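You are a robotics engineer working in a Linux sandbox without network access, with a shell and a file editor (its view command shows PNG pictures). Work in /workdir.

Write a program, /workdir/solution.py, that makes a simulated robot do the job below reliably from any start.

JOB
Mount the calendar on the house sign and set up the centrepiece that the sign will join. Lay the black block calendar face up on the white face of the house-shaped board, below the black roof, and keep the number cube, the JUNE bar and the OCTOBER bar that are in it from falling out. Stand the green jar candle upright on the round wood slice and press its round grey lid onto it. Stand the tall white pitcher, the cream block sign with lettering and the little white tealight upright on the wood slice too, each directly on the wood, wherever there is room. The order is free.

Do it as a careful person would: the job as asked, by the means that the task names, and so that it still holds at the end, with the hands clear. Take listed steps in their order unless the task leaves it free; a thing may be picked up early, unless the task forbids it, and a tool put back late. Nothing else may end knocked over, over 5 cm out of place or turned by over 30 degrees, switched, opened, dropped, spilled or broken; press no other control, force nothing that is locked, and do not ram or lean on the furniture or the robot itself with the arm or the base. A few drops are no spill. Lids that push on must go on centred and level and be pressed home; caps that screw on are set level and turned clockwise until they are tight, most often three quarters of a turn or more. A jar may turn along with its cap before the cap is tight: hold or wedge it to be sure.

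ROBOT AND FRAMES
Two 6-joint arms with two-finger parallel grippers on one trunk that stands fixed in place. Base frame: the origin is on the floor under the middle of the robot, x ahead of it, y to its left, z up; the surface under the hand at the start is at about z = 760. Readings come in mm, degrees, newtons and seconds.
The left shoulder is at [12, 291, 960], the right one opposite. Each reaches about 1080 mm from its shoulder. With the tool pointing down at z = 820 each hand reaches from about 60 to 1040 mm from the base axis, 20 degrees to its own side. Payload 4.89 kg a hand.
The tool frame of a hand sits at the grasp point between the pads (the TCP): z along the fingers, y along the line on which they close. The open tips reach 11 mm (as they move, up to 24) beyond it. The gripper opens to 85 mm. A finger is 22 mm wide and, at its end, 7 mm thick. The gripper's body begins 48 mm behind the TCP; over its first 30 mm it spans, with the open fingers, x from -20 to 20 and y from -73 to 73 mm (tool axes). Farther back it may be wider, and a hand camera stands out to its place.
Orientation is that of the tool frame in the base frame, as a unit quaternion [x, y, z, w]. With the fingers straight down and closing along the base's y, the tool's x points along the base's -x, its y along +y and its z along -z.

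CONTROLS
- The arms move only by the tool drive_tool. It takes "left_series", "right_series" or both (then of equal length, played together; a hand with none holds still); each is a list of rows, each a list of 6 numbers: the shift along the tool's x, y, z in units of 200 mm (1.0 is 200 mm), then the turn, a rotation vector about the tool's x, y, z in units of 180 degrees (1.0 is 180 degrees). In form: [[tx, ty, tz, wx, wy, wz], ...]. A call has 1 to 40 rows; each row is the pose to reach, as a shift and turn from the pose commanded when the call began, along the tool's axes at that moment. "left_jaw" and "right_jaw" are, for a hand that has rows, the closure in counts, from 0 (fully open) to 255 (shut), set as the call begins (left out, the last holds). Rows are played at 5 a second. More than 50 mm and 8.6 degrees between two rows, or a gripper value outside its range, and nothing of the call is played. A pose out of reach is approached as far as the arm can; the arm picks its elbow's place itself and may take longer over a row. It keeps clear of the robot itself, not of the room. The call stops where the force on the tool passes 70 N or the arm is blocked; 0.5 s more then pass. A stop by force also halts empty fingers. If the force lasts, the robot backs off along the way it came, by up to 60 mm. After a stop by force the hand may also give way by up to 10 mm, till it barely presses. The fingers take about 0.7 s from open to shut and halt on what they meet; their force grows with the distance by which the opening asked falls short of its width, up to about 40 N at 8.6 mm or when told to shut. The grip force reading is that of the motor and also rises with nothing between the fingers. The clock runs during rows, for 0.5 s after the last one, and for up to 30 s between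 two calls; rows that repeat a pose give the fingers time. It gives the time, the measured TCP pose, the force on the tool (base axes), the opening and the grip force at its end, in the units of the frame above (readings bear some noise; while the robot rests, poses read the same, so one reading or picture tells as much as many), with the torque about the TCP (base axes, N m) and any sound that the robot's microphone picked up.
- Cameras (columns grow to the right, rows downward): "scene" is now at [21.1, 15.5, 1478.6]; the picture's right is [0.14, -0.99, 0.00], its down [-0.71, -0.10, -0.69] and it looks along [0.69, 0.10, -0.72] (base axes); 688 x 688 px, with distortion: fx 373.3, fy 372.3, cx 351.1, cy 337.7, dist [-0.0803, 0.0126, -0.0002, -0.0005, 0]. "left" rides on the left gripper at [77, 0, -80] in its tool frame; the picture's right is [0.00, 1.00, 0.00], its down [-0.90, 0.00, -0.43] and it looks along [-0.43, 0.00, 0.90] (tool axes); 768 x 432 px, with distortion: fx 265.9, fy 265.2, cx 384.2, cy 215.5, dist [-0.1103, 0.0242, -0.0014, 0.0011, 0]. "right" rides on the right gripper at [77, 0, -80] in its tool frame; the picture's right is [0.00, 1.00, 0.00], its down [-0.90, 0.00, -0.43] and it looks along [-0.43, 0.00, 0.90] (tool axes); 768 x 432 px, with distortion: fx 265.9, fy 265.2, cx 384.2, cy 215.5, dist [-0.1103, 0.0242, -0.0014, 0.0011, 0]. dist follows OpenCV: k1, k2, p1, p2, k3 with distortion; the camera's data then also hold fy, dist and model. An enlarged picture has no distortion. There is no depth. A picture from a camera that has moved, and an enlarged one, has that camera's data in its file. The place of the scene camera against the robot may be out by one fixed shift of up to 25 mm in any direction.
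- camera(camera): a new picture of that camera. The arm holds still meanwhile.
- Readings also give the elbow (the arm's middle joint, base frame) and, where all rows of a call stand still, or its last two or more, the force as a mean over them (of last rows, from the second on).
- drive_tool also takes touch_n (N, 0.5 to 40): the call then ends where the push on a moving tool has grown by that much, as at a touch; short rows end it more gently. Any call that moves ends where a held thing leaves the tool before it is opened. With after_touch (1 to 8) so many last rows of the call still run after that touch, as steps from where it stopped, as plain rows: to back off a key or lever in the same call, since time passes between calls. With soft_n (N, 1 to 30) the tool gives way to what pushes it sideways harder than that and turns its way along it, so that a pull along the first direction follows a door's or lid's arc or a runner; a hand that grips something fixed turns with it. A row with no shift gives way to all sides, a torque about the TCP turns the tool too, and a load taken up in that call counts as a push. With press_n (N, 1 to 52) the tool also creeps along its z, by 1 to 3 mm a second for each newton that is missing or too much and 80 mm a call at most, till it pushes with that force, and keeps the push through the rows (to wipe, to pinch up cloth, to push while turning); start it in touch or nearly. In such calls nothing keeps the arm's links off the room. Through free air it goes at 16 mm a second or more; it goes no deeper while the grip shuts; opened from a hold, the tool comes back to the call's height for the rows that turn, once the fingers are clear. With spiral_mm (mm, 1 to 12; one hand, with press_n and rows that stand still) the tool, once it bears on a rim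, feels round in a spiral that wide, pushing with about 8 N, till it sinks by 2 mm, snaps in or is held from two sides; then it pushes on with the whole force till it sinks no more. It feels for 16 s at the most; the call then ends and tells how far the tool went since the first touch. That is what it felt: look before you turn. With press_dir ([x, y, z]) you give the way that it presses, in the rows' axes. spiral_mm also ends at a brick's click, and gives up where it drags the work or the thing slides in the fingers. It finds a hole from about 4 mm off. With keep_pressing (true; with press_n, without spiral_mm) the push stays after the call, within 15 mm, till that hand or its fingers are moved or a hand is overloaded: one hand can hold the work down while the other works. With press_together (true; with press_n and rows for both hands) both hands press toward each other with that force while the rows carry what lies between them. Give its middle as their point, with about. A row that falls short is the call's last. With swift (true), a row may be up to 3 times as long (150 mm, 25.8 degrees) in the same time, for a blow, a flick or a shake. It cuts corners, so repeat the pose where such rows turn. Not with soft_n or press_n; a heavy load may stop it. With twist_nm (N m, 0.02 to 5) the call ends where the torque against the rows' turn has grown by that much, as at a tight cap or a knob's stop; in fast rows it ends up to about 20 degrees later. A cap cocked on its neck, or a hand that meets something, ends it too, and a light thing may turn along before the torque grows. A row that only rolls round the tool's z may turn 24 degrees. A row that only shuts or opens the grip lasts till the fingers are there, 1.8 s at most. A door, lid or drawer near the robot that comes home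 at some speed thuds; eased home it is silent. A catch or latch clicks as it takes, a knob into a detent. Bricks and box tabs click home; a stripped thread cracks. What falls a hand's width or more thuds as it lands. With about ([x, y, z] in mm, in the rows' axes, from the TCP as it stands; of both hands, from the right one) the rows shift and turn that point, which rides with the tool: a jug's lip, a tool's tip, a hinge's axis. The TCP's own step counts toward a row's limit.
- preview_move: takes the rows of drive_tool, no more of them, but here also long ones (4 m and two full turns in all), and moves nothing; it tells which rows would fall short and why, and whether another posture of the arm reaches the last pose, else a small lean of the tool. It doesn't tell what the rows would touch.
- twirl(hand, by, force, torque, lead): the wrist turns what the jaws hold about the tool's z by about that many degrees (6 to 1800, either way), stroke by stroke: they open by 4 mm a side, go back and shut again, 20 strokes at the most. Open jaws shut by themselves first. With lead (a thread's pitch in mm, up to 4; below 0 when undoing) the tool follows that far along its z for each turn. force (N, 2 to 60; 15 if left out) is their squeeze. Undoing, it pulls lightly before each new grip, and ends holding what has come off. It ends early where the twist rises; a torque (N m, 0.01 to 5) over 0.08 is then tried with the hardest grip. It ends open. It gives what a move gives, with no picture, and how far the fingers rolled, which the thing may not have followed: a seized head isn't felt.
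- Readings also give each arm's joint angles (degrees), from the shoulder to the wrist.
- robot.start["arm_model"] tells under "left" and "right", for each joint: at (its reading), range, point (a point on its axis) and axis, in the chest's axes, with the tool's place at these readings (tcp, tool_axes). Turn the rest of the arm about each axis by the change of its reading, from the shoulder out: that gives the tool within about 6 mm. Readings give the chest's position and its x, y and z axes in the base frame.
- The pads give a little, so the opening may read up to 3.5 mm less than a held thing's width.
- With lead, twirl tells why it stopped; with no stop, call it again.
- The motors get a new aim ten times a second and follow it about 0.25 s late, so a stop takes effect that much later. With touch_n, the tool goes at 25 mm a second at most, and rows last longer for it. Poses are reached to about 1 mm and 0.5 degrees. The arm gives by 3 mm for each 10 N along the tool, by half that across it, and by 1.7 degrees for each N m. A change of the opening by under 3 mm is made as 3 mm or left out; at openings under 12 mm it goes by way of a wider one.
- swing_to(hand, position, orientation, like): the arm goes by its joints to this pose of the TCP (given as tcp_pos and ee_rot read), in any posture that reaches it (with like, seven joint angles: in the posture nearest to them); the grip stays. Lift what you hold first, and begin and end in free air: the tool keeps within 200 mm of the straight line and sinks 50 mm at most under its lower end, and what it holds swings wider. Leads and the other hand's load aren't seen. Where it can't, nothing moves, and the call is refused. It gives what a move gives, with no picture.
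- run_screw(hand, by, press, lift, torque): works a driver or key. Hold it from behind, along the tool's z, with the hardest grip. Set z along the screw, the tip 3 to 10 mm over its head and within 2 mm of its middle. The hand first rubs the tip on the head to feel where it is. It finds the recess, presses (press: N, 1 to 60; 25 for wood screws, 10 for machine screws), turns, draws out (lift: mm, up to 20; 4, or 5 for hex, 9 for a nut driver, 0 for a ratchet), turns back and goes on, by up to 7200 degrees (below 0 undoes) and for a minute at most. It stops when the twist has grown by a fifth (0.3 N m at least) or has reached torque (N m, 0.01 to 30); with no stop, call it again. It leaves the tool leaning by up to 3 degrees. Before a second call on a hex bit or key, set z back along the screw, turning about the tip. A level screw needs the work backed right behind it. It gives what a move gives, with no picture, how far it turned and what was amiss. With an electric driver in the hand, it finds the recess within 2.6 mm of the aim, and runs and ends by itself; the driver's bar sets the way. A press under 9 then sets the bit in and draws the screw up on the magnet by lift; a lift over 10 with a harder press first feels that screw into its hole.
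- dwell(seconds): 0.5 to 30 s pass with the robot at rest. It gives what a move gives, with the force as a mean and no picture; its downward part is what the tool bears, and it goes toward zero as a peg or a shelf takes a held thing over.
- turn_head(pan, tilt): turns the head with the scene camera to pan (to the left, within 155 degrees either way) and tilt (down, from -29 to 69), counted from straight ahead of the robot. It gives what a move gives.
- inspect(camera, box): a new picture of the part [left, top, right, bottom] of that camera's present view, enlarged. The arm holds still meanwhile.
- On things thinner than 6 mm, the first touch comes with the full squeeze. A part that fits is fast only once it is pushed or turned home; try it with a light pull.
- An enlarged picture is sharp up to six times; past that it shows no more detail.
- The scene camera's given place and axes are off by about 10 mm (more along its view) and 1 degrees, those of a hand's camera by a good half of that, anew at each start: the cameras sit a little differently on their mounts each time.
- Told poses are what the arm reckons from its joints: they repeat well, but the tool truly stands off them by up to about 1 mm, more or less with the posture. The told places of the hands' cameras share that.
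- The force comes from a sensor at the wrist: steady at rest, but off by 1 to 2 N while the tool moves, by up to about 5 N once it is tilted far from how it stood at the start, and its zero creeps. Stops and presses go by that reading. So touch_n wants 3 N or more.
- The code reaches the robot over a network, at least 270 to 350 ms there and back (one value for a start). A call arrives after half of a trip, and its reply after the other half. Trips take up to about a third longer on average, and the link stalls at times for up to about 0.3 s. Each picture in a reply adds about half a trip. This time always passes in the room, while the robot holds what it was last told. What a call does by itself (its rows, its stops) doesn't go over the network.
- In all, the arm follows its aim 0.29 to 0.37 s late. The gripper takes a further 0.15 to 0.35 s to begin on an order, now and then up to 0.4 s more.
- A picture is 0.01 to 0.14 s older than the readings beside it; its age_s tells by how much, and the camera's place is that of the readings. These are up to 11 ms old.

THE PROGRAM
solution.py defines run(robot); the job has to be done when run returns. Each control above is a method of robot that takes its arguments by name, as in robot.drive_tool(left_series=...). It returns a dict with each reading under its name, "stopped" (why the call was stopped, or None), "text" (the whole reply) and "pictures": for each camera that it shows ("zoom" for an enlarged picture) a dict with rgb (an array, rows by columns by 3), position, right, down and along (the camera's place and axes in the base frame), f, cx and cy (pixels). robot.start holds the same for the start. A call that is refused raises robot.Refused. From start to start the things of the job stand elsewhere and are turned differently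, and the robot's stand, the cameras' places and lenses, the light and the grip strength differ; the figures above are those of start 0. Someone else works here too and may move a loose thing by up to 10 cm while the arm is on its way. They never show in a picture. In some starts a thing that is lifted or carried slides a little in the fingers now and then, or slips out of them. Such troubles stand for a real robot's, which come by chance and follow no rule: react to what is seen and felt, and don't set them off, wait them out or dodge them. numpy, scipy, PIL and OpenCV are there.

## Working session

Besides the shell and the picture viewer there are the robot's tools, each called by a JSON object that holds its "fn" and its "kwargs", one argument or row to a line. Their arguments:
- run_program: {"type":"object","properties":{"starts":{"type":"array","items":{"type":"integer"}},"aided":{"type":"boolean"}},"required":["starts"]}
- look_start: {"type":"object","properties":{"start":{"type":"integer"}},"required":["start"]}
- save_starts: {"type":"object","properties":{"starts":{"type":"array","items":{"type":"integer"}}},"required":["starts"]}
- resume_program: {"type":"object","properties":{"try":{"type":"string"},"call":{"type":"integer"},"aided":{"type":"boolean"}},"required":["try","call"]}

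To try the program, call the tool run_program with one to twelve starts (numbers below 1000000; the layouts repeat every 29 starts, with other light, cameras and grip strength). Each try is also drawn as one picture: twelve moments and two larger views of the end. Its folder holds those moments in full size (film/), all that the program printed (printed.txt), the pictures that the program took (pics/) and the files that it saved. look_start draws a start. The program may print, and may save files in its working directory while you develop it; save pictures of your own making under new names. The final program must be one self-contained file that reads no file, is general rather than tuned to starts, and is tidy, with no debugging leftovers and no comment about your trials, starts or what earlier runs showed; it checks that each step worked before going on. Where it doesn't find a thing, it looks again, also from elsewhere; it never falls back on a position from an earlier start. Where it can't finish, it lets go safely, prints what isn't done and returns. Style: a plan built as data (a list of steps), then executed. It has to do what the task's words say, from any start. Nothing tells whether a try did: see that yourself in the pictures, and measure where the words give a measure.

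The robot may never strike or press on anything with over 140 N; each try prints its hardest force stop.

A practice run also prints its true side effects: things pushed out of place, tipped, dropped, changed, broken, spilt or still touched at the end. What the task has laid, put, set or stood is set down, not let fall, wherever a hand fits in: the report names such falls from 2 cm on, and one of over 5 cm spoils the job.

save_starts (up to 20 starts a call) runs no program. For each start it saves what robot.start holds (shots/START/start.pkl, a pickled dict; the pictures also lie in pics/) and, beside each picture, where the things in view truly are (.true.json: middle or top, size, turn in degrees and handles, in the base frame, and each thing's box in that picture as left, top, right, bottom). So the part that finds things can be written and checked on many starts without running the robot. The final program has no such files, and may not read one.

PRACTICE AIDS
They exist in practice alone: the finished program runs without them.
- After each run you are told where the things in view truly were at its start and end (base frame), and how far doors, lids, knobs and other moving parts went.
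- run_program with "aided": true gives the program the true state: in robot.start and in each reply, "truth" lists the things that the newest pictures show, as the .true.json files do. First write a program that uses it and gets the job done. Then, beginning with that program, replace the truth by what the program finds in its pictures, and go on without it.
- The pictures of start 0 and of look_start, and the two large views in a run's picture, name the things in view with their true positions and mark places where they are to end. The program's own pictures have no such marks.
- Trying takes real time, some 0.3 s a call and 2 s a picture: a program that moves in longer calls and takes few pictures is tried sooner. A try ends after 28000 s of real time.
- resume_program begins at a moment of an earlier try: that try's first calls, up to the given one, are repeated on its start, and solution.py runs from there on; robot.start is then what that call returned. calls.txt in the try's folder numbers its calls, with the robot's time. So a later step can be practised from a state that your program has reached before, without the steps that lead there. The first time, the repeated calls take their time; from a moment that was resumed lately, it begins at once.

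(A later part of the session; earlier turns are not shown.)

```bash
cd /workdir && cat p5_finding.py p7_plan.py dev.py
```

```text
# ---------------------------------------------------------------- finding

FAR_BOX, NEAR_BOX = [158, 0, 610, 254], [200, 70, 568, 330]
CALIBRATION_VIEWS = (  # spot on the table (left hand's side), distance, heading from straight out, tilt
    (680, 0, 430, 80, -7), (800, 80, 520, 45, 15), (750, 40, 450, 0, 10), (500, 110, 460, 0, -22),
    (580, 60, 520, -35, -7), (620, 80, 440, -85, -18), (760, 100, 440, -60, 12))
FAINT = 0.3
LID_SEAT = 85.0


def aimed(target, distance, heading, tilt):
    """The hand pose that has the target in the middle of the far box."""
    sight = tool_axes([0, 0, 0, heading, tilt, 0]) @ (HAND_CAMERA + distance * np.array([-0.122, 0, 0.993]))
    return np.r_[target - sight, heading, tilt, 0]


class Finder(Body):
    """Keeps `places` up to date by looking."""

    def __init__(self, robot):
        super().__init__(robot)
        self.fixes, self.last_view, self.overview = {}, {}, []

    def picture(self, camera, box):
        return self.call("inspect", camera=camera, box=box)["pictures"]["zoom"]

    def view(self, hand, box):
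        return View(self.picture(hand, box), self.fixes.get(hand, np.zeros(6)))

    def calibrated(self, hand):
        return hand in self.fixes

    def calibrate_camera(self, hand):
        self.move({each: [at_height(self.pose(each), max(self.pose(each)[2], TABLE + 360))] for each in SIDE})
        self.use_only(hand)
        pictures = []
        for x, y, distance, heading, tilt in CALIBRATION_VIEWS:
            target = np.array([x, y * SIDE[hand], TABLE])
            self.travel(hand, aimed(target, distance, self.arms[hand].outward(target) + heading * SIDE[hand], tilt))
            pictures.append(self.picture(hand, FAR_BOX))
        self.fixes[hand] = calibrate(pictures)

    def look_round(self):
        """Views of the whole table from the head."""
        self.park_both()
        self.call("turn_head", pan=0, tilt=45)
        scene = self.robot.start["pictures"]["scene"]
        half, last = 0.44 * scene["f"], len(scene["rgb"])
        boxes = [np.tile([scene["cx"] + side * half, scene["cy"]], 2) + [-half, -half, half, half] for side in (-1, 0, 1)]
        return [View(self.picture("scene", np.clip(box, 0, last).tolist()), on_hand=False) for box in boxes]

    def supports(self, name):
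        """What the thing could stand on, lowest first: x, y, z of its foot there, radius."""
        found = [[0, 0, TABLE, np.inf]]
        if name not in ("house", "slice"):
            for other in (other for other in ("house", "slice") if other in self.places):
                found.append(body(other, self.places[other])[0] - [0, 0, 0, 15])
        if name == "lid" and "jar" in self.places:
            found.append(np.r_[self.places["jar"][:3] + LID_SEAT * UP, 30])
        return np.array(found)

    def locate(self, view, name, near):
        """How well the thing is seen near this place, and where."""
        thing, supports, found = THINGS[name], self.supports(name), [(0.0, near)]
        area = near[:2] + np.array([[-140], [140]])
        if name in ("house", "slice"):
            view.hide(self.obstacles(name, above=TABLE + thing.height)[1:])
        for *_, foot, _ in (s for s in supports if apart(s, near) < s[3] + 200):
            for _, place in candidates(view, thing, area, foot, 3):
                match, place = fit(view, thing, place)
                within = ((WORK_AREA[0] < place[:2]) & (place[:2] < WORK_AREA[1])).all()
                if within and foot == max(s[2] for s in supports if apart(s, place) < s[3]):
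                    found.append((match, place))
        return max(found, key=lambda entry: entry[0])

    def viewpoint(self, name, near):
        """A hand and its pose to see the place from, as nearly from above as reach and room allow."""
        thing, obstacles = THINGS[name], self.obstacles()
        target = near[:3] + thing.height * UP
        hands = sorted(SIDE, key=lambda hand: apart(self.arms[hand].base, target) - 150 * (hand == self.at_work))
        for tilt, further, hand, turn in product((-7, 3, 13, 23, 33, 43), (0, 80, 160), hands, (0, 45, -45)):
            pose = aimed(target, max(260, 2.4 * thing.radius) + further, self.arms[hand].outward(target) + turn, tilt)
            if self.clearance(hand, pose, OPEN, obstacles) > 30:
                return hand, pose
        return None, None

    def look(self, name, near):
        """Looks for the thing near a place, and again from over it where it lies off to one side."""
        for _ in range(3):
            hand, pose = self.viewpoint(name, near)
            if hand is None:
                return False
            self.use_only(hand)
            self.travel(hand, pose)
            view = self.view(hand, FAR_BOX)
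            match, place = self.locate(view, name, near)
            if match < FAINT or apart(place, near) < 50:
                found = match > THINGS[name].sure
                if found:
                    self.places[name], self.last_view[name] = place, view
                return found
            near = place
        return False

    def guesses(self, name):
        """Where the thing was last, then what the head camera suggests, then the whole table bit by bit."""
        if name in self.places:
            yield self.places[name]
            self.overview = []
        for _ in range(2):
            self.overview = self.overview or self.look_round()
            found = [entry for view, support in product(self.overview, self.supports(name))
                     for entry in candidates(view, THINGS[name], WORK_AREA, support[2], 3, cell=3.0)]
            tried = []
            for _, place in sorted(found, key=lambda entry: -entry[0]):
                if len(tried) < 3 and all(apart(place, other) > 80 for other in tried):
                    tried.append(place)
                    yield place
            self.overview = []
        for x, y in product((500, 730, 960), range(-600, 601, 240)):
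            yield np.array([x, y, TABLE, 0.0])

    def find(self, name):
        if name == "jar" and self.lid_is_on():
            name = "lid"
        if not any(self.look(name, near) for near in self.guesses(name)):
            raise Blocked(f"the {name} is not to be seen")

    def known(self, name):
        return name in self.places

    def lid_is_on(self):
        return self.known("lid") and self.known("jar") and self.places["lid"][2] == self.places["jar"][2] + LID_SEAT

    def check_again(self, hand, name, place):
        """A last look from over the thing, which someone may have moved meanwhile."""
        match, seen = fit(self.view(hand, NEAR_BOX), THINGS[name], place)
        if match < FAINT or apart(seen, place) > 7:
            raise Trouble(f"the {name} is no longer where it was")


# ---------------------------------------------------------------- the plan

@dataclass(frozen=True)
class Step:
    what: str
    holds: Callable
    do: Callable
    arguments: tuple = ()


def put_step(what, name, support, spot, yaws=ANY_YAW, within=14):
    return Step(what, Worker.is_put, Worker.put, (name, support, spot, yaws, within))


PLAN = [
    *(Step(f"calibrate the {hand} hand's camera", Worker.calibrated, Worker.calibrate_camera, (hand,))
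      for hand in SIDE),
    *(Step(f"find the {name}", Worker.known, Worker.find, (name,))
      for name in ("pitcher", "slice", "house", "calendar", "jar", "sign", "lid", "tealight")),
    put_step("lay the calendar on the house sign", "calendar", "house", (0, 3), (0,), within=5),
    put_step("stand the block sign on the wood slice", "sign", "slice", (-82, 22), (-90, 90)),
    put_step("stand the tealight on the wood slice", "tealight", "slice", (-65, -88)),
    put_step("stand the jar candle on the wood slice", "jar", "slice", (35, -72)),
    Step("lay the lid on the jar", Worker.lid_is_laid, Worker.lay_lid),
    Step("press the lid home", Worker.lid_is_fast, Worker.press_lid),
    put_step("stand the pitcher on the wood slice", "pitcher", "slice", (35, 70)),
]
ROUNDS, TRIES = 3, 6


def carry_out(worker, step):
    """Checks the step and does it until it holds. Gives whether it holds and whether it had to be done."""
    for attempt in range(TRIES + 1):
        try:
            if step.holds(worker, *step.arguments):
                return True, attempt > 0
            if attempt < TRIES:
                step.do(worker, *step.arguments)
        except Trouble as trouble:
            print(f"{step.what}: {trouble}")
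            if isinstance(trouble, Blocked):
                break
    return False, True


def work_through(worker):
    """Takes the steps in order; one that fails waits until another has changed something.

    Gives the steps that do not hold, and whether any work was needed.
    """
    pending, waiting, begun, any_work = list(PLAN), [], Counter(), False
    while pending:
        step = pending.pop(0)
        begun[step] += 1
        holds, worked = carry_out(worker, step)
        any_work |= worked
        if not holds:
            waiting.append(step)
        elif worked:
            pending = [other for other in waiting if begun[other] < ROUNDS] + pending
            waiting = [other for other in waiting if other not in pending]
    return waiting, any_work


def run(robot):
    worker = Worker(robot)
    for _ in range(ROUNDS):
        undone, any_work = work_through(worker)
        if not any_work:
            break
    try:
        worker.park_both()
    except Trouble as trouble:
        print(f"draw the hands back: {trouble}")
    print("Not done: " + "; ".join(step.what for step in undone) if undone else "All done.")


# ======== development harness (not part of the final program)
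import pickle, time, functools, builtins, traceback
np.set_printoptions(precision=1, suppress=True, linewidth=200)
_LOG = []; _W = []; _PICS = []
def log(*a):
    t = _W[0].now['t'] if _W else 0
    with open('log.txt', 'a') as f: f.write(f'[{t:6.1f} #{len(_LOG)}] ' + ' '.join(str(x) for x in a) + '\n')
def print(*a):
    builtins.print(f"[{_W[0].now['t']:.0f}]", *a); log('PRINT', *a)
def _wrap(cls, name, show):
    f = getattr(cls, name)
    def g(self, *a, **k):
        r = f(self, *a, **k); show(self, r, *a, **k); return r
    setattr(cls, name, g)
def _before(cls, name, show):
    f = getattr(cls, name)
    def g(self, *a, **k):
        show(self, *a, **k); return f(self, *a, **k)
    setattr(cls, name, g)
def _call(self, r, control, **k):
    if not _W: _W.append(self)
    _LOG.append(control)
    if control == 'drive_tool':
        hs = [h for h in SIDE if h + '_series' in k]
        opt = {x: y for x, y in k.items() if 'series' not in x}
        heard = [l for l in r['text'].splitlines() if l.startswith('heard')]
        log('   drive', len(k[hs[0] + '_series']), opt, *[f"{h[0]} {self.pose(h)} F{self.force(h)} w{self.opening(h)}" for h in hs], r['stopped'] or '', *heard)
    if control == 'inspect': _PICS.append((len(_LOG), k['camera'], r['pictures']['zoom']))
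_wrap(Body, 'call', _call)
_wrap(Finder, 'locate', lambda s, r, v, n, near: log('locate', n, 'pic', len(_PICS), f'{r[0]:.2f}', r[1], 'near', near))
_before(Worker, 'transfer', lambda s, n, h, g, pick, route, put: log('TRANSFER', n, h, pick, '->', put, 'w', g.width, 'z', round(route[0][2] - g.pose[2] - 760)))
def _check(self, hand, name, place, f=Finder.check_again):
    pic = self.picture; keep = []
    self.picture = lambda *a: keep.append(pic(*a)) or keep[-1]
    try: return f(self, hand, name, place)
    finally:
        del self.picture
        if keep:
            q, p = fit(View(keep[0], self.fixes[hand]), THINGS[name], place); log('check', name, 'pic', len(_PICS), f'{q:.2f}', p - place)
Finder.check_again = _check
def _take(self, name, hand, grip, pick, f=Worker.take):
    sj = self.set_jaws
    def spy(hands, opening):
        q, p = fit(self.view(hand, [100, 60, 668, 432]), THINGS[name], self.places[name]); log('atgrip', name, 'pic', len(_PICS), f'{q:.2f}', p - self.places[name])
        sj(hands, opening)
    self.set_jaws = spy
    try: return f(self, name, hand, grip, pick)
    finally: del self.set_jaws
_run = run
def run(robot):
    try: _run(robot)
    finally:
        if _W:
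            log('END', _W[0].places)
            pickle.dump((_PICS, _W[0].fixes), open('pics.pkl', 'wb'))
```

```bash
cd /workdir && cat p6_handling.py
```

```text
# ---------------------------------------------------------------- handling

HOVER = 100.0
ROOMY = 20.0
ANY_YAW = tuple(range(0, 360, 15))
PINCH_OPENING, PINCH_TILT, PINCH_HEIGHT, PINCH_SPREAD, PINCH_FORCE = 40.0, 10.0, 26.0, 60.0, 19.0


class Worker(Finder):
    """Picks things up and sets them down."""

    def __init__(self, robot):
        super().__init__(robot)
        self.blocked = []
        self.lid_pressed = False

    def goals(self, support, spot, yaws):
        """Places on the support; the spot is in its own frame on the house and in the base's axes on the slice."""
        origin = self.places[support] + [0, 0, THINGS[support].body[0][3], 0]
        origin[3] *= support == "house"
        return [np.r_[to_world(origin, [*spot, 0]), origin[3] + yaw] for yaw in yaws]

    def is_put(self, name, support, spot, yaws, within):
        self.find(support)
        self.find(name)
        place = self.places[name]
        return any(apart(place, goal) < within and place[2] == goal[2]
                   and abs(wrap(place[3] - goal[3])) * bool(THINGS[name].period) < within
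                   for goal in self.goals(support, spot, yaws))

    def put(self, name, support, spot, yaws, _):
        goals = self.goals(support, spot, yaws)
        way = self.way_to(name, goals) or self.way_aside(name, goals)
        if not way:
            raise Blocked(f"there is no way to take the {name} to the {support}")
        self.transfer(*way)

    def way_to(self, name, goals):
        """The way to one of the goals or, where no grip serves both ends, to the slice, to take the thing anew."""
        place = self.places[name]
        starts = [place] if THINGS[name].period else [np.r_[place[:3], yaw] for yaw in ANY_YAW]
        picks, puts = self.stances(name, starts, picking=True), self.stances(name, goals)
        way = self.best_way(name, picks, puts)
        if not way and picks and name == "calendar" and self.known("slice"):
            stages = [stage for stage in self.goals("slice", (40, 0), ANY_YAW)
                      if self.stances(name, [stage], among=puts)]
            way = self.best_way(name, picks, self.stances(name, stages, among=picks))
        return way

    def way_aside(self, name, goals):
        """The way to set the tall pitcher aside on bare table, so that an arm gets past it to the thing."""
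        pitcher = self.places.get("pitcher")
        if name == "pitcher" or pitcher is None or pitcher[2] != TABLE:
            return None
        for distance, angle in product((90, 140, 190), np.arange(0.0, 360, 30)):
            aside = pitcher + np.r_[distance * direction(angle), 0]
            ground = np.vstack([ring(radius, 0, 36) for radius in (20, 40, 60, 80)]) + aside[:3]
            tones, shown = self.last_view["pitcher"].sample(ground[None])
            hidden = np.linalg.norm(ground - pitcher[:3], axis=1) < 100
            if (hidden | (shown & (colour_fit(tones, "pale") > 0.3))).all():
                self.places["pitcher"] = aside
                frees = self.way_to(name, goals)
                self.places["pitcher"] = pitcher
                if frees and (way := self.way_to("pitcher", [aside])):
                    return way
        return None

    def stances(self, name, places, picking=False, among=None):
        """For each hand and grip, the poses that hold the thing at these places with room, each with its cost."""
        found = {}
        for place in places:
            obstacles = self.obstacles(name, place[2])
            spare = ROOMY if picking else spare_room(name, place, obstacles)
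            for hand, grip in product(SIDE, GRIPS[name]) if among is None else among:
                pose = self.arms[hand].unwound(grip.pose_at(place))
                room = min(spare, self.clearance(hand, [pose, backed(pose, HOVER)], grip.wide, obstacles, place[2]))
                if room > 3:
                    cost = max(0, ROOMY - room) + max(0, 15 - grip.wide + grip.width) / 2
                    cost += abs(pose[4]) / 5 + grip.pose[2] / 8
                    cost += abs(pose[3] - self.arms[hand].outward(pose)) / 40 + apart(pose, self.arms[hand].base) / 100
                    cost += self.clutter(name, pose, grip) if picking else 0
                    found.setdefault((hand, grip), []).append((cost, pose))
        return found

    def clutter(self, name, pose, grip):
        """The cost of finger tips that come down low where the picture shows edges, or where they were blocked."""
        cost = 15 * sum(apart(pose, other) < 15 and abs(wrap(pose[3] - other[3], 180)) < 25 for other in self.blocked)
        if name == "tealight":
            foot = np.r_[self.places[name][:3], pose[3]]
            for side in (-1, 1):
                tip = [[(x, side * (grip.wide / 2 + y), 4) for x in range(-15, 16)] for y in range(14)]
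                tones, _ = self.last_view[name].sample(np.array([to_world(foot, row) for row in tip]))
                cost += 200 * np.hypot(*np.gradient(tones[..., 0])).mean()
        return cost

    def best_way(self, name, picks, puts):
        pairs = [(pick_cost + put_cost + abs(pick[3] - put[3]) / 40, hand, grip, pick, put)
                 for hand, grip in picks if (hand, grip) in puts
                 for (pick_cost, pick), (put_cost, put) in product(picks[hand, grip], puts[hand, grip])]
        pairs = sorted(pairs, key=lambda pair: pair[0])[:12]
        obstacles = self.obstacles(name)
        for height, (_, hand, grip, pick, put), bend in product((45, 70, 110, 140), pairs, (0, 60, -60, 120, -120)):
            middle = (pick + put) / 2 + np.r_[bend * direction(bearing(put - pick) + 90), 0, 0, 0]
            route = [at_height(pose, TABLE + height + grip.pose[2]) for pose in (pick, middle, put)]
            if self.clearance(hand, route, grip.width, obstacles) > 10 and all(
                    spare_room(name, grip.place_of(pose), obstacles) > 10 for pose in resample(route, 15, 10)):
                return name, hand, grip, pick, route, put
        return None

    def transfer(self, name, hand, grip, pick, route, put):
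        self.use_only(hand)
        self.travel(hand, backed(pick, HOVER))
        self.check_again(hand, name, self.places[name])
        try:
            self.take(name, hand, grip, pick)
            self.carry(name, hand, grip, route, put)
        finally:
            self.set_jaws([hand], grip.wide)
            self.move({hand: [backed(self.pose(hand), HOVER)]}, step=20)

    def holding(self, hand, grip):
        return max(2.0, grip.width - 5) < self.opening(hand) < grip.width + 4

    def take(self, name, hand, grip, pick):
        self.move({hand: [backed(pick, 55)]}, step=15, rest=3, jaw=grip.wide)
        self.settle({hand: backed(pick, 55)})
        if self.drive({hand: [pick]}, step=4, touch_n=4):
            self.blocked.append(pick)
            raise Trouble(f"the fingers met something on their way to the {name}")
        self.settle({hand: pick})
        self.set_jaws([hand], grip.squeeze)
        if not self.holding(hand, grip):
            raise Trouble(f"the fingers closed to {self.opening(hand):.0f} mm, not on the {name}")

    def carry(self, name, hand, grip, route, put):
        """Carries the thing low and slowly and sets it down; takes it back if it cannot be set down at the goal."""
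        unloaded = self.force(hand)[2]
        try:
            self.move({hand: route[:1]}, step=12, ease=True)
            self.move({hand: route[1:]}, step=24, turn=6, ease=True)
            self.settle({hand: route[-1]})
            self.set_down(hand, grip, unloaded)
            if not -8 < self.pose(hand)[2] - put[2] < 18:
                raise Trouble(f"the {name} came to rest at the wrong height")
        except Trouble:
            if self.holding(hand, grip):
                self.move({hand: [at_height(self.pose(hand), route[0][2]), route[1], route[0]]}, step=20, turn=5)
                self.set_down(hand, grip, unloaded)
            raise
        finally:
            self.places[name] = self.resting(name, grip.place_of(self.pose(hand)))

    def set_down(self, hand, grip, unloaded):
        weight = float(np.clip(unloaded - self.force(hand)[2], 0, 8))
        lowest = at_height(self.pose(hand), TABLE + grip.pose[2] - 4)
        self.drive({hand: [lowest]}, step=2, touch_n=3 + 0.7 * weight)

    def resting(self, name, place):
        return np.r_[place[:2], max(s[2] for s in self.supports(name) if apart(s, place) < s[3]), place[3]]

    # The lid is wider than the gripper opens: four finger tips, two of each hand, hold it by its edge.

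    def pinch_poses(self, centre, axis, spread):
        return {hand: self.arms[hand].unwound(np.r_[centre + side * spread * direction(axis),
                                                    axis - 90 - 90 * side, PINCH_TILT, 0])
                for hand, side in SIDE.items()}

    def pinch_axis(self, centres):
        """The direction between the two hands that leaves them most room at all these places."""
        def room(axis):
            return min(ROOMY, *(self.clearance(hand, [pose, raised(pose, HOVER)], PINCH_OPENING, self.obstacles("lid"))
                                for centre in centres for spread in (PINCH_SPREAD + 14,)
                                for hand, pose in self.pinch_poses(centre, axis, spread).items()))
        axis = max(np.arange(30.0, 151, 10), key=lambda axis: room(axis) - abs(axis - 90) / 10)
        if room(axis) < 2:
            raise Blocked("there is no room for two hands round the lid")
        return axis

    def pinch_middle(self):
        return (self.pose("left") + self.pose("right"))[:3] / 2

    def pinch_spread(self):
        return apart(self.pose("left"), self.pose("right")) / 2

    def pinch_paths(self, centre, axis, closer):
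        goals = self.pinch_poses(centre, axis, self.pinch_spread() - closer)
        return {hand: [np.r_[goal[:3], self.pose(hand)[3:]]] for hand, goal in goals.items()}

    def shift_pinch(self, centre, axis, closer=0.0, **options):
        self.move(self.pinch_paths(centre, axis, closer), **options)

    def squeeze(self, centre, axis, zero):
        """Brings the hands level with each other round the centre and makes them push with the pinch force."""
        for _ in range(8):
            push = (self.force("left") - self.force("right") - zero) @ direction(axis) / 2
            level = abs(self.pose("left")[2] - self.pose("right")[2]) < 1
            centred = np.abs(self.pinch_middle() - centre).max() < 0.8
            if (abs(push - PINCH_FORCE) < 4 and level and centred) or self.pinch_spread() < PINCH_SPREAD - 4:
                break
            self.shift_pinch(centre, axis, np.clip(0.18 * (PINCH_FORCE - push), -2.5, 2.5), step=3, rest=2)
        if push < PINCH_FORCE / 2 or not -4 < self.pinch_spread() - PINCH_SPREAD < 1.5:
            raise Trouble("the lid is not between the fingers")

    def with_lid_pinched(self, tips, goal, action):
        """Closes both hands in on the lid's edge, `tips` over its foot, runs the action and lets go."""
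        lid = self.places["lid"]
        centre = lid[:3] + (PINCH_HEIGHT + tips) * UP
        axis = self.pinch_axis([centre] if goal is None else [centre, goal])
        for hand in ("right", "left"):
            self.travel(hand, self.pinch_poses(centre + HOVER * UP, axis, PINCH_SPREAD + 25)[hand])
        self.check_again("right", "lid", lid)
        try:
            above = self.pinch_poses(centre + 30 * UP, axis, PINCH_SPREAD + 14)
            self.move({hand: [pose] for hand, pose in above.items()}, step=15, rest=2, jaw=PINCH_OPENING)
            self.settle(above)
            self.shift_pinch(centre, axis, step=4, touch_n=4)
            self.settle(self.pinch_poses(centre, axis, PINCH_SPREAD + 14))
            zero = self.force("left") - self.force("right")
            self.shift_pinch(centre, axis, 13, step=2, rest=2)
            self.squeeze(centre, axis, zero)
            action(centre, axis, zero)
        finally:
            self.drive(self.pinch_paths(self.pinch_middle(), axis, -14), step=3, jaw=PINCH_OPENING + 8)
            self.shift_pinch(self.pinch_middle() + HOVER * UP, axis, -14, step=15)

    def lid_is_laid(self):
        self.find("jar")
        self.find("lid")
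        return self.lid_is_on()

    def lay_lid(self):
        if self.places["jar"][2] == TABLE:
            raise Blocked("the jar is not on the slice yet")
        seat = self.places["jar"][:3] + (LID_SEAT + PINCH_HEIGHT) * UP

        def carry(centre, axis, zero):
            above = seat + 16 * UP
            lifted = np.r_[centre[:2], above[2]]
            for point in (centre + 15 * UP, lifted, (lifted + above) / 2, above):
                self.shift_pinch(point, axis, step=14, ease=True, rest=2)
                self.places["lid"] = self.resting("lid", np.r_[point, 0])
                self.squeeze(point, axis, zero)
            hanging = (self.force("left") + self.force("right"))[2]
            for height in range(8, -5, -2):
                self.shift_pinch(seat + height * UP, axis, step=4, rest=2)
                if (self.force("left") + self.force("right"))[2] - hanging > 3:
                    break

        self.lid_pressed = False
        self.with_lid_pinched(0, seat, carry)

    def lid_is_fast(self):
        return self.lid_pressed and self.lid_fast and self.lid_is_on()

    def press_lid(self):
        """Presses the lid home with shut fingers. A lid that lies off the middle is first brought in line."""
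        if not self.lid_is_laid():
            raise Blocked("the lid is not on the jar")
        if apart(self.places["lid"], self.places["jar"]) > 2.5:
            self.centre_lid()
        top = self.places["lid"][:3] + (THINGS["lid"].height + tip_reach(0)) * UP
        poses = [np.r_[top, self.arms["right"].outward(top) + turn, 0, 0] for turn in (0, 45, -45, 90, -90)]
        pose = max(poses, key=lambda p: min(ROOMY, self.clearance("right", p, 0, self.obstacles(above=top[2]))))
        self.use_only("right")
        self.travel("right", raised(pose, 60))
        try:
            self.move({"right": [raised(pose, 12)]}, step=10, rest=4, jaw=0)
            self.drive({"right": [raised(pose, -5)]}, step=2, touch_n=4)
            self.drive({"right": [self.pose("right")]}, rest=7, press_n=35)
            self.lid_pressed = True
        finally:
            self.move({"right": [raised(pose, HOVER)]}, step=20)
        if not self.lid_fast:
            self.centre_lid()

    def centre_lid(self):
        """Finger tips that span both the lid's edge and the jar's wall push the two into line."""
        def note(*_):
            self.places["jar"][:2] = self.places["lid"][:2] = self.pinch_middle()[:2]

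        self.with_lid_pinched(-10, None, note)
```

```bash
cd /workdir && cat exp_head.py exp1.py exp2.py && cat plan_sim.py replay.py lg.sh pics.py && ls runs && cat /tmp/t8.py
```

```text
import pickle
from PIL import Image
np.set_printoptions(precision=1, suppress=True, linewidth=200)
def mk(robot, cls=Worker):
    if 'arm_model' not in robot.start:
        s = pickle.load(open('/workdir/shots/0/start.pkl', 'rb')); robot.start['arm_model'] = s['arm_model']
    return cls(robot)
def st(w, tag='', hands=SIDE):
    print(tag, *[f"{h[0]} {w.pose(h)} F{w.force(h)} w{w.opening(h)}" for h in hands], *[l for l in w.now['text'].splitlines() if l.startswith('heard')])
def snap(w, cam, box, name):
    r = w.call('inspect', camera=cam, box=box); Image.fromarray(r['pictures']['zoom']['rgb']).save(name + '.png'); return r
import os
PINCH_OPENING, PINCH_TILT, PINCH_FORCE = 85.0, 15.0, 20.0
def geom(tips):
    reach = tip_reach(PINCH_OPENING); c, s, _ = direction(PINCH_TILT)
    return tips + reach * c + 11 * s, np.sqrt(51**2 - (PINCH_OPENING / 2)**2) + 11 * c + (reach - 3) * s
def lidst(w, tag, name=None):
    T = [(np.array(w.now[h + '_wrist_torque']) * 100).round() for h in SIDE]
    r = snap(w, 'right', [264, 230, 504, 400], name or 'x')
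    t = [t for t in r.get('truth', []) if t['name'] == 'candle lid']
    st(w, f"{tag} lid {np.array(t[0]['centre']) - w.pinch_middle()} tilt {t[0]['tilt']} yaw {t[0]['yaw']} T{T[0]}{T[1]}" if t else f'{tag} no lid')
def sq(w, c, axis, zero):
    for k in range(7):
        push = (w.force('left') - w.force('right') - zero) @ direction(axis) / 2
        if push > PINCH_FORCE - 3 or w.pinch_spread() < PINCH_SPREAD - 5: break
        w.drive(w.pinch_paths(c, axis, min(4, 0.22 * (PINCH_FORCE - push))), step=4, rest=2)
def run(robot):
    global PINCH_SPREAD
    w = mk(robot); H, PINCH_SPREAD = geom(2.0)
    c = np.r_[w.pinch_middle()[:2], 760 + H]; axis = 90
    above = w.pinch_poses(c + 30 * UP, axis, PINCH_SPREAD + 14)
    w.move({h: [p] for h, p in above.items()}, step=15, rest=2, jaw=PINCH_OPENING); w.settle(above)
    w.shift_pinch(c, axis, step=4, touch_n=4); w.settle(w.pinch_poses(c, axis, PINCH_SPREAD + 14))
    zero = w.force('left') - w.force('right')
    w.shift_pinch(c, axis, 13, step=2, rest=2)
    sq(w, c, axis, zero)
    for k, dz in enumerate((0, 15, 40, 50, 60, 70, 70, 40, 70, 40)):
        s = w.drive(w.pinch_paths(c + dz * UP, axis, 0), step=14, ease=True, rest=2)
        if s:
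            st(w, f'STOP {s[:40]} T{[w.now[h + "_wrist_torque"] for h in SIDE]}'); sq(w, w.pinch_middle(), axis, zero)
        lidst(w, dz, f'r{k+1}')
def obj(w, hand, name, tag, pic='x'):
    r = snap(w, hand, [100, 60, 668, 432], pic)
    t = [t for t in r.get('truth', []) if t['name'] == name]
    print(f"{w.now['t']:.1f} {tag} {np.array(t[0]['centre']) - w.pose(hand)[:3]} yaw {t[0]['yaw'] - w.pose(hand)[3]:.0f} tilt {t[0]['tilt']} w{w.opening(hand)}" if t else f'{tag} none')
def run(robot):
    w = mk(robot); a = w.pose('right'); b = np.array([495, -190, 863.8, -65, 0, 0])
    obj(w, 'right', 'block sign', 0, 'r0')
    for k in range(1, 9):
        s = w.drive({'right': [b if k % 2 else a]}, step=24, turn=6, ease=True); obj(w, 'right', 'block sign', f'{k} {(s or "")[:60]}', f'r{k}')
        if s: break
import sys,pickle,time,types
from solution import *
from tr import truth
N={'block calendar':'calendar','house sign front top':'house','wood slice top':'slice','jar candle':'jar','candle lid':'lid','block sign':'sign','tealight':'tealight','white pitcher':'pitcher'}
def world(s):
    T=truth(s); P={}
    for n,m in N.items():
        if n not in T: continue
        t=T[n]; c=np.r_[t.get('centre',t.get('top'))[:2],760.,t['yaw']]
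        if m=='pitcher': c[:3]=to_world(c,[0,-19.5,0])
        P[m]=c
    P.setdefault('house',P['slice']+[345,-107,0,-12])
    P.setdefault('lid',P['slice']+[-110,-260,0,0]); return P
class Fake(Worker):
    def clutter(self,*a): return 0
    def transfer(self,name,hand,grip,pick,route,put):
        self.places[name]=self.resting(name,grip.place_of(put)); self.log.append(f'{name[:3]}:{hand[0]} h{pick[3]:.0f}>{put[3]:.0f} t{pick[4]:.0f} z{route[0][2]-grip.pose[2]-760:.0f}'+(' w%d'%grip.width if name=='calendar' else ''))
class FakeView:
    def __init__(s,c): s.c=c
    def sample(s,p):
        r=p[...,:2]-s.c[:2]; ok=(r[...,0]>-175)&(r[...,0]<110)&(r[...,1]>175)&(r[...,1]<600)
        return np.zeros(p.shape,np.float32),ok
def sim(s,P):
    w=Fake(types.SimpleNamespace(start=pickle.load(open(f'/workdir/shots/{s}/start.pkl','rb')))); w.places=P; w.log=[]; w.last_view['pitcher']=FakeView(P['slice'])
    for st in PLAN:
        try:
            if st.do==Worker.put:
                if st.arguments[0] not in P: w.log.append('?'+st.arguments[0]); continue
                w.put(*st.arguments)
                for _ in range(3):
                    if st.arguments[0]=='calendar' and P['calendar'][2]!=765: w.put(*st.arguments)
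            if st.do==Worker.lay_lid:
                w.log.append('axis %d'%w.pinch_axis([P['lid'][:3]+26*UP,P['jar'][:3]+111*UP])); P['lid']=P['jar']+[0,0,85,0]
        except Trouble as e: w.log.append('!!! '+str(e))
    return w.log
if __name__=='__main__':
  for s in range(29):
    t0=time.time(); print(s,' | '.join(sim(s,world(s))),round(time.time()-t0,1))
"""replay.py RUN [maxpic]: rerun locate / check on logged pictures with the current code"""
import sys,re,pickle,numpy as np
src=''.join(open('/workdir/'+f).read() for f in ('p1_geometry.py','p2_things.py','p3_vision.py','p4_motion.py','p5_finding.py'))
exec(src,globals()); np.set_printoptions(precision=1,suppress=True,linewidth=200)
run=sys.argv[1]; P,F=pickle.load(open(f'runs/{run}/pics.pkl','rb')); mx=int(sys.argv[2]) if len(sys.argv)>2 else 999
f=Finder.__new__(Finder); f.places={}
arr=lambda s:np.array([float(x) for x in s.split()])
for l in open(f'runs/{run}/log.txt'):
    m=re.search(r'locate (\w+) pic (\d+) ([\d.]+) \[(.*?)\] near \[(.*?)\]',l)
    if m:
        n,k=m[1],int(m[2])
        if k>mx: break
        _,h,p=P[k-1]; q,pl=f.locate(View(p,F[h]),n,arr(m[5]))
        print(n,k,m[3],'->',f'{q:.2f}',pl,'old',arr(m[4]))
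        if q>SURE: f.places[n]=pl
    m=re.search(r'check (\w+) pic (\d+) ([\d.]+)',l)
    if m:
        n,k=m[1],int(m[2]); _,h,p=P[k-1]; q,pl=fit(View(p,F[h]),THINGS[n],f.places[n]); print('   check',n,k,m[3],'->',f'{q:.2f}',pl-f.places[n])
#!/bin/bash
# lg.sh RUN t0 t1 : log lines in a time window
awk -v a=$2 -v b=$3 '{t=$0; sub(/^\[ */,"",t); t=t+0; if (t>=a && t<=b) print}' /workdir/runs/$1/log.txt | sed -E "s/ +/ /g; s/\[ /[/g; s/the commanded pose.*//; s/'//g" | cut -c1-${4:-220}
import sys,pickle
from PIL import Image,ImageDraw
run=sys.argv[1]; P,F=pickle.load(open(f'/workdir/runs/{run}/pics.pkl','rb')); ks=[int(k) for k in sys.argv[2:]]
cols=min(3,len(ks)); m=Image.new('RGB',(560*cols,400*((len(ks)+cols-1)//cols)))
for n,k in enumerate(ks):
    i=Image.fromarray(P[k-1][2]['rgb']); i.thumbnail((560,400),Image.LANCZOS); ImageDraw.Draw(i).text((3,3),f'{k} {P[k-1][1]}',fill=(255,0,0)); m.paste(i,(560*(n%cols),400*(n//cols)))
m.save('/tmp/m.png')
003_start0
004_start0
005_start0
006_start0
007_start0
008_start0
009_start0
010_start0
011_start0
012_start0
013_start0
014_start0
014_start3
014_start4
015_start0
016_start0
016_start1
017_start10
017_start11
017_start2
017_start3
017_start4
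017_start5
017_start6
017_start7
017_start8
017_start9
018_start0
018_start1
019_start105
019_start118
019_start127
019_start135
020_start200
020_start201
020_start202
020_start203
020_start204
020_start205
020_start206
020_start207
021_start204
022_start204
023_start204
024_start201
025_start201
026_start204
027_start204
import sys,re,pickle,glob,numpy as np
src=''.join(open('/workdir/'+f).read() for f in ('p1_geometry.py','p2_things.py','p3_vision.py'))
exec(src,globals()); np.set_printoptions(precision=3,suppress=True,linewidth=200)
arr=lambda s:np.array([float(x) for x in s.split()])
import collections; R=collections.defaultdict(list)
for d in sorted(glob.glob('/workdir/runs/0[12][890]_start*/pics.pkl')):
    P,F=pickle.load(open(d,'rb')); pl={}
    for l in open(d.replace('pics.pkl','log.txt')):
        m=re.search(r'locate (\w+) pic (\d+) ([\d.]+) \[(.*?)\]',l); c=re.search(r'check (\w+) pic (\d+) ([\d.]+)',l)
        if m and float(m[3])>0.6: pl[m[1]]=arr(m[4]); n,k=m[1],int(m[2])
        elif c: n,k=c[1],int(c[2])
        else: continue
        if n in('jar',) or k>80: continue
        _,h,p=P[k-1]; v=View(p,F[h])
        for col,pts in THINGS[n].colours:
            t,s=v.sample(to_world(pl[n],pts)[None]); px=v.project(to_world(pl[n],pts)).astype(int)[s[0]]
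            if len(px): R[n,col].append((colour_fit(t,col)[s].mean(),*np.median(t[s],0),(v.rgb.max(2)>=252).mean(),*np.median(v.rgb[px[:,1],px[:,0]],0),d[14:26],k,h,bool(c)))
for key,v in R.items():
    a=np.array([x[:5] for x in v]); print(key,len(v),'fit pct',np.percentile(a[:,0],[0,5,50]),'tones min',a[:,1:4].min(0),'max',a[:,1:4].max(0))
    for x in sorted(v)[:3]:
        if x[0]<0.75: print('     ',np.array(x[:5]),[int(y) for y in x[5:8]],x[8:])
```

```bash
cd /workdir && sed -i 's/float(m\[3\])>0.6/float(m[3])>0.45/; s/if n in(.jar.,) or k>80: continue/if n not in pl or k>80: continue/' /tmp/t8.py && python /tmp/t8.py
```

```text
('pitcher', 'enamel') 58 fit pct [0.75  0.778 1.   ] tones min [-0.297  0.006  0.033] max [-0.09   0.021  0.048]
('slice', 'sapwood') 159 fit pct [0.556 0.611 0.972] tones min [-0.258  0.075  0.213] max [-0.125  0.12   0.269]
      [ 0.556 -0.249  0.112  0.258  0.   ] [171, 160, 125] ('020_start202', 64, 'right', False)
      [ 0.573 -0.239  0.112  0.26   0.022] [204, 187, 150] ('020_start202', 68, 'left', False)
      [ 0.583 -0.235  0.113  0.256  0.052] [207, 191, 153] ('020_start202', 66, 'left', False)
('house', 'dark') 63 fit pct [1. 1. 1.] tones min [-1.63  -0.02  -0.058] max [-1.554  0.009 -0.033]
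('house', 'pale') 63 fit pct [1. 1. 1.] tones min [-0.073  0.005  0.005] max [-0.045  0.014  0.013]
('calendar', 'dark') 86 fit pct [0.875 1.    1.   ] tones min [-1.472 -0.009 -0.029] max [-1.205  0.015  0.011]
('calendar', 'pale') 86 fit pct [0.821 0.95  1.   ] tones min [-0.078  0.009 -0.021] max [ 0.05   0.016 -0.012]
('jar', 'green') 66 fit pct [0.957 0.969 1.   ] tones min [-1.01  -0.126  0.503] max [-0.794 -0.076  0.709]
('sign', 'cream') 77 fit pct [0.529 0.967 1.   ] tones min [-0.111  0.03   0.051] max [0.103 0.05  0.091]
      [0.529 0.017 0.05  0.051 0.33 ] [253, 255, 251] ('020_start201', 39, 'left', False)
('lid', 'grey') 110 fit pct [0.959 0.977 0.999] tones min [-0.189 -0.029 -0.051] max [-0.058 -0.01  -0.01 ]
('tealight', 'wax') 82 fit pct [0.094 1.    1.   ] tones min [-0.076 -0.022 -0.016] max [0.045 0.014 0.026]
      [ 0.094 -0.02  -0.    -0.014  0.416] [235, 247, 251] ('020_start201', 46, 'left', True)
      [ 0.111 -0.019  0.001 -0.014  0.415] [235, 247, 251] ('020_start201', 55, 'left', True)
      [ 0.144 -0.01  -0.022 -0.015  0.488] [242, 254, 255] ('020_start201', 49, 'left', True)
```

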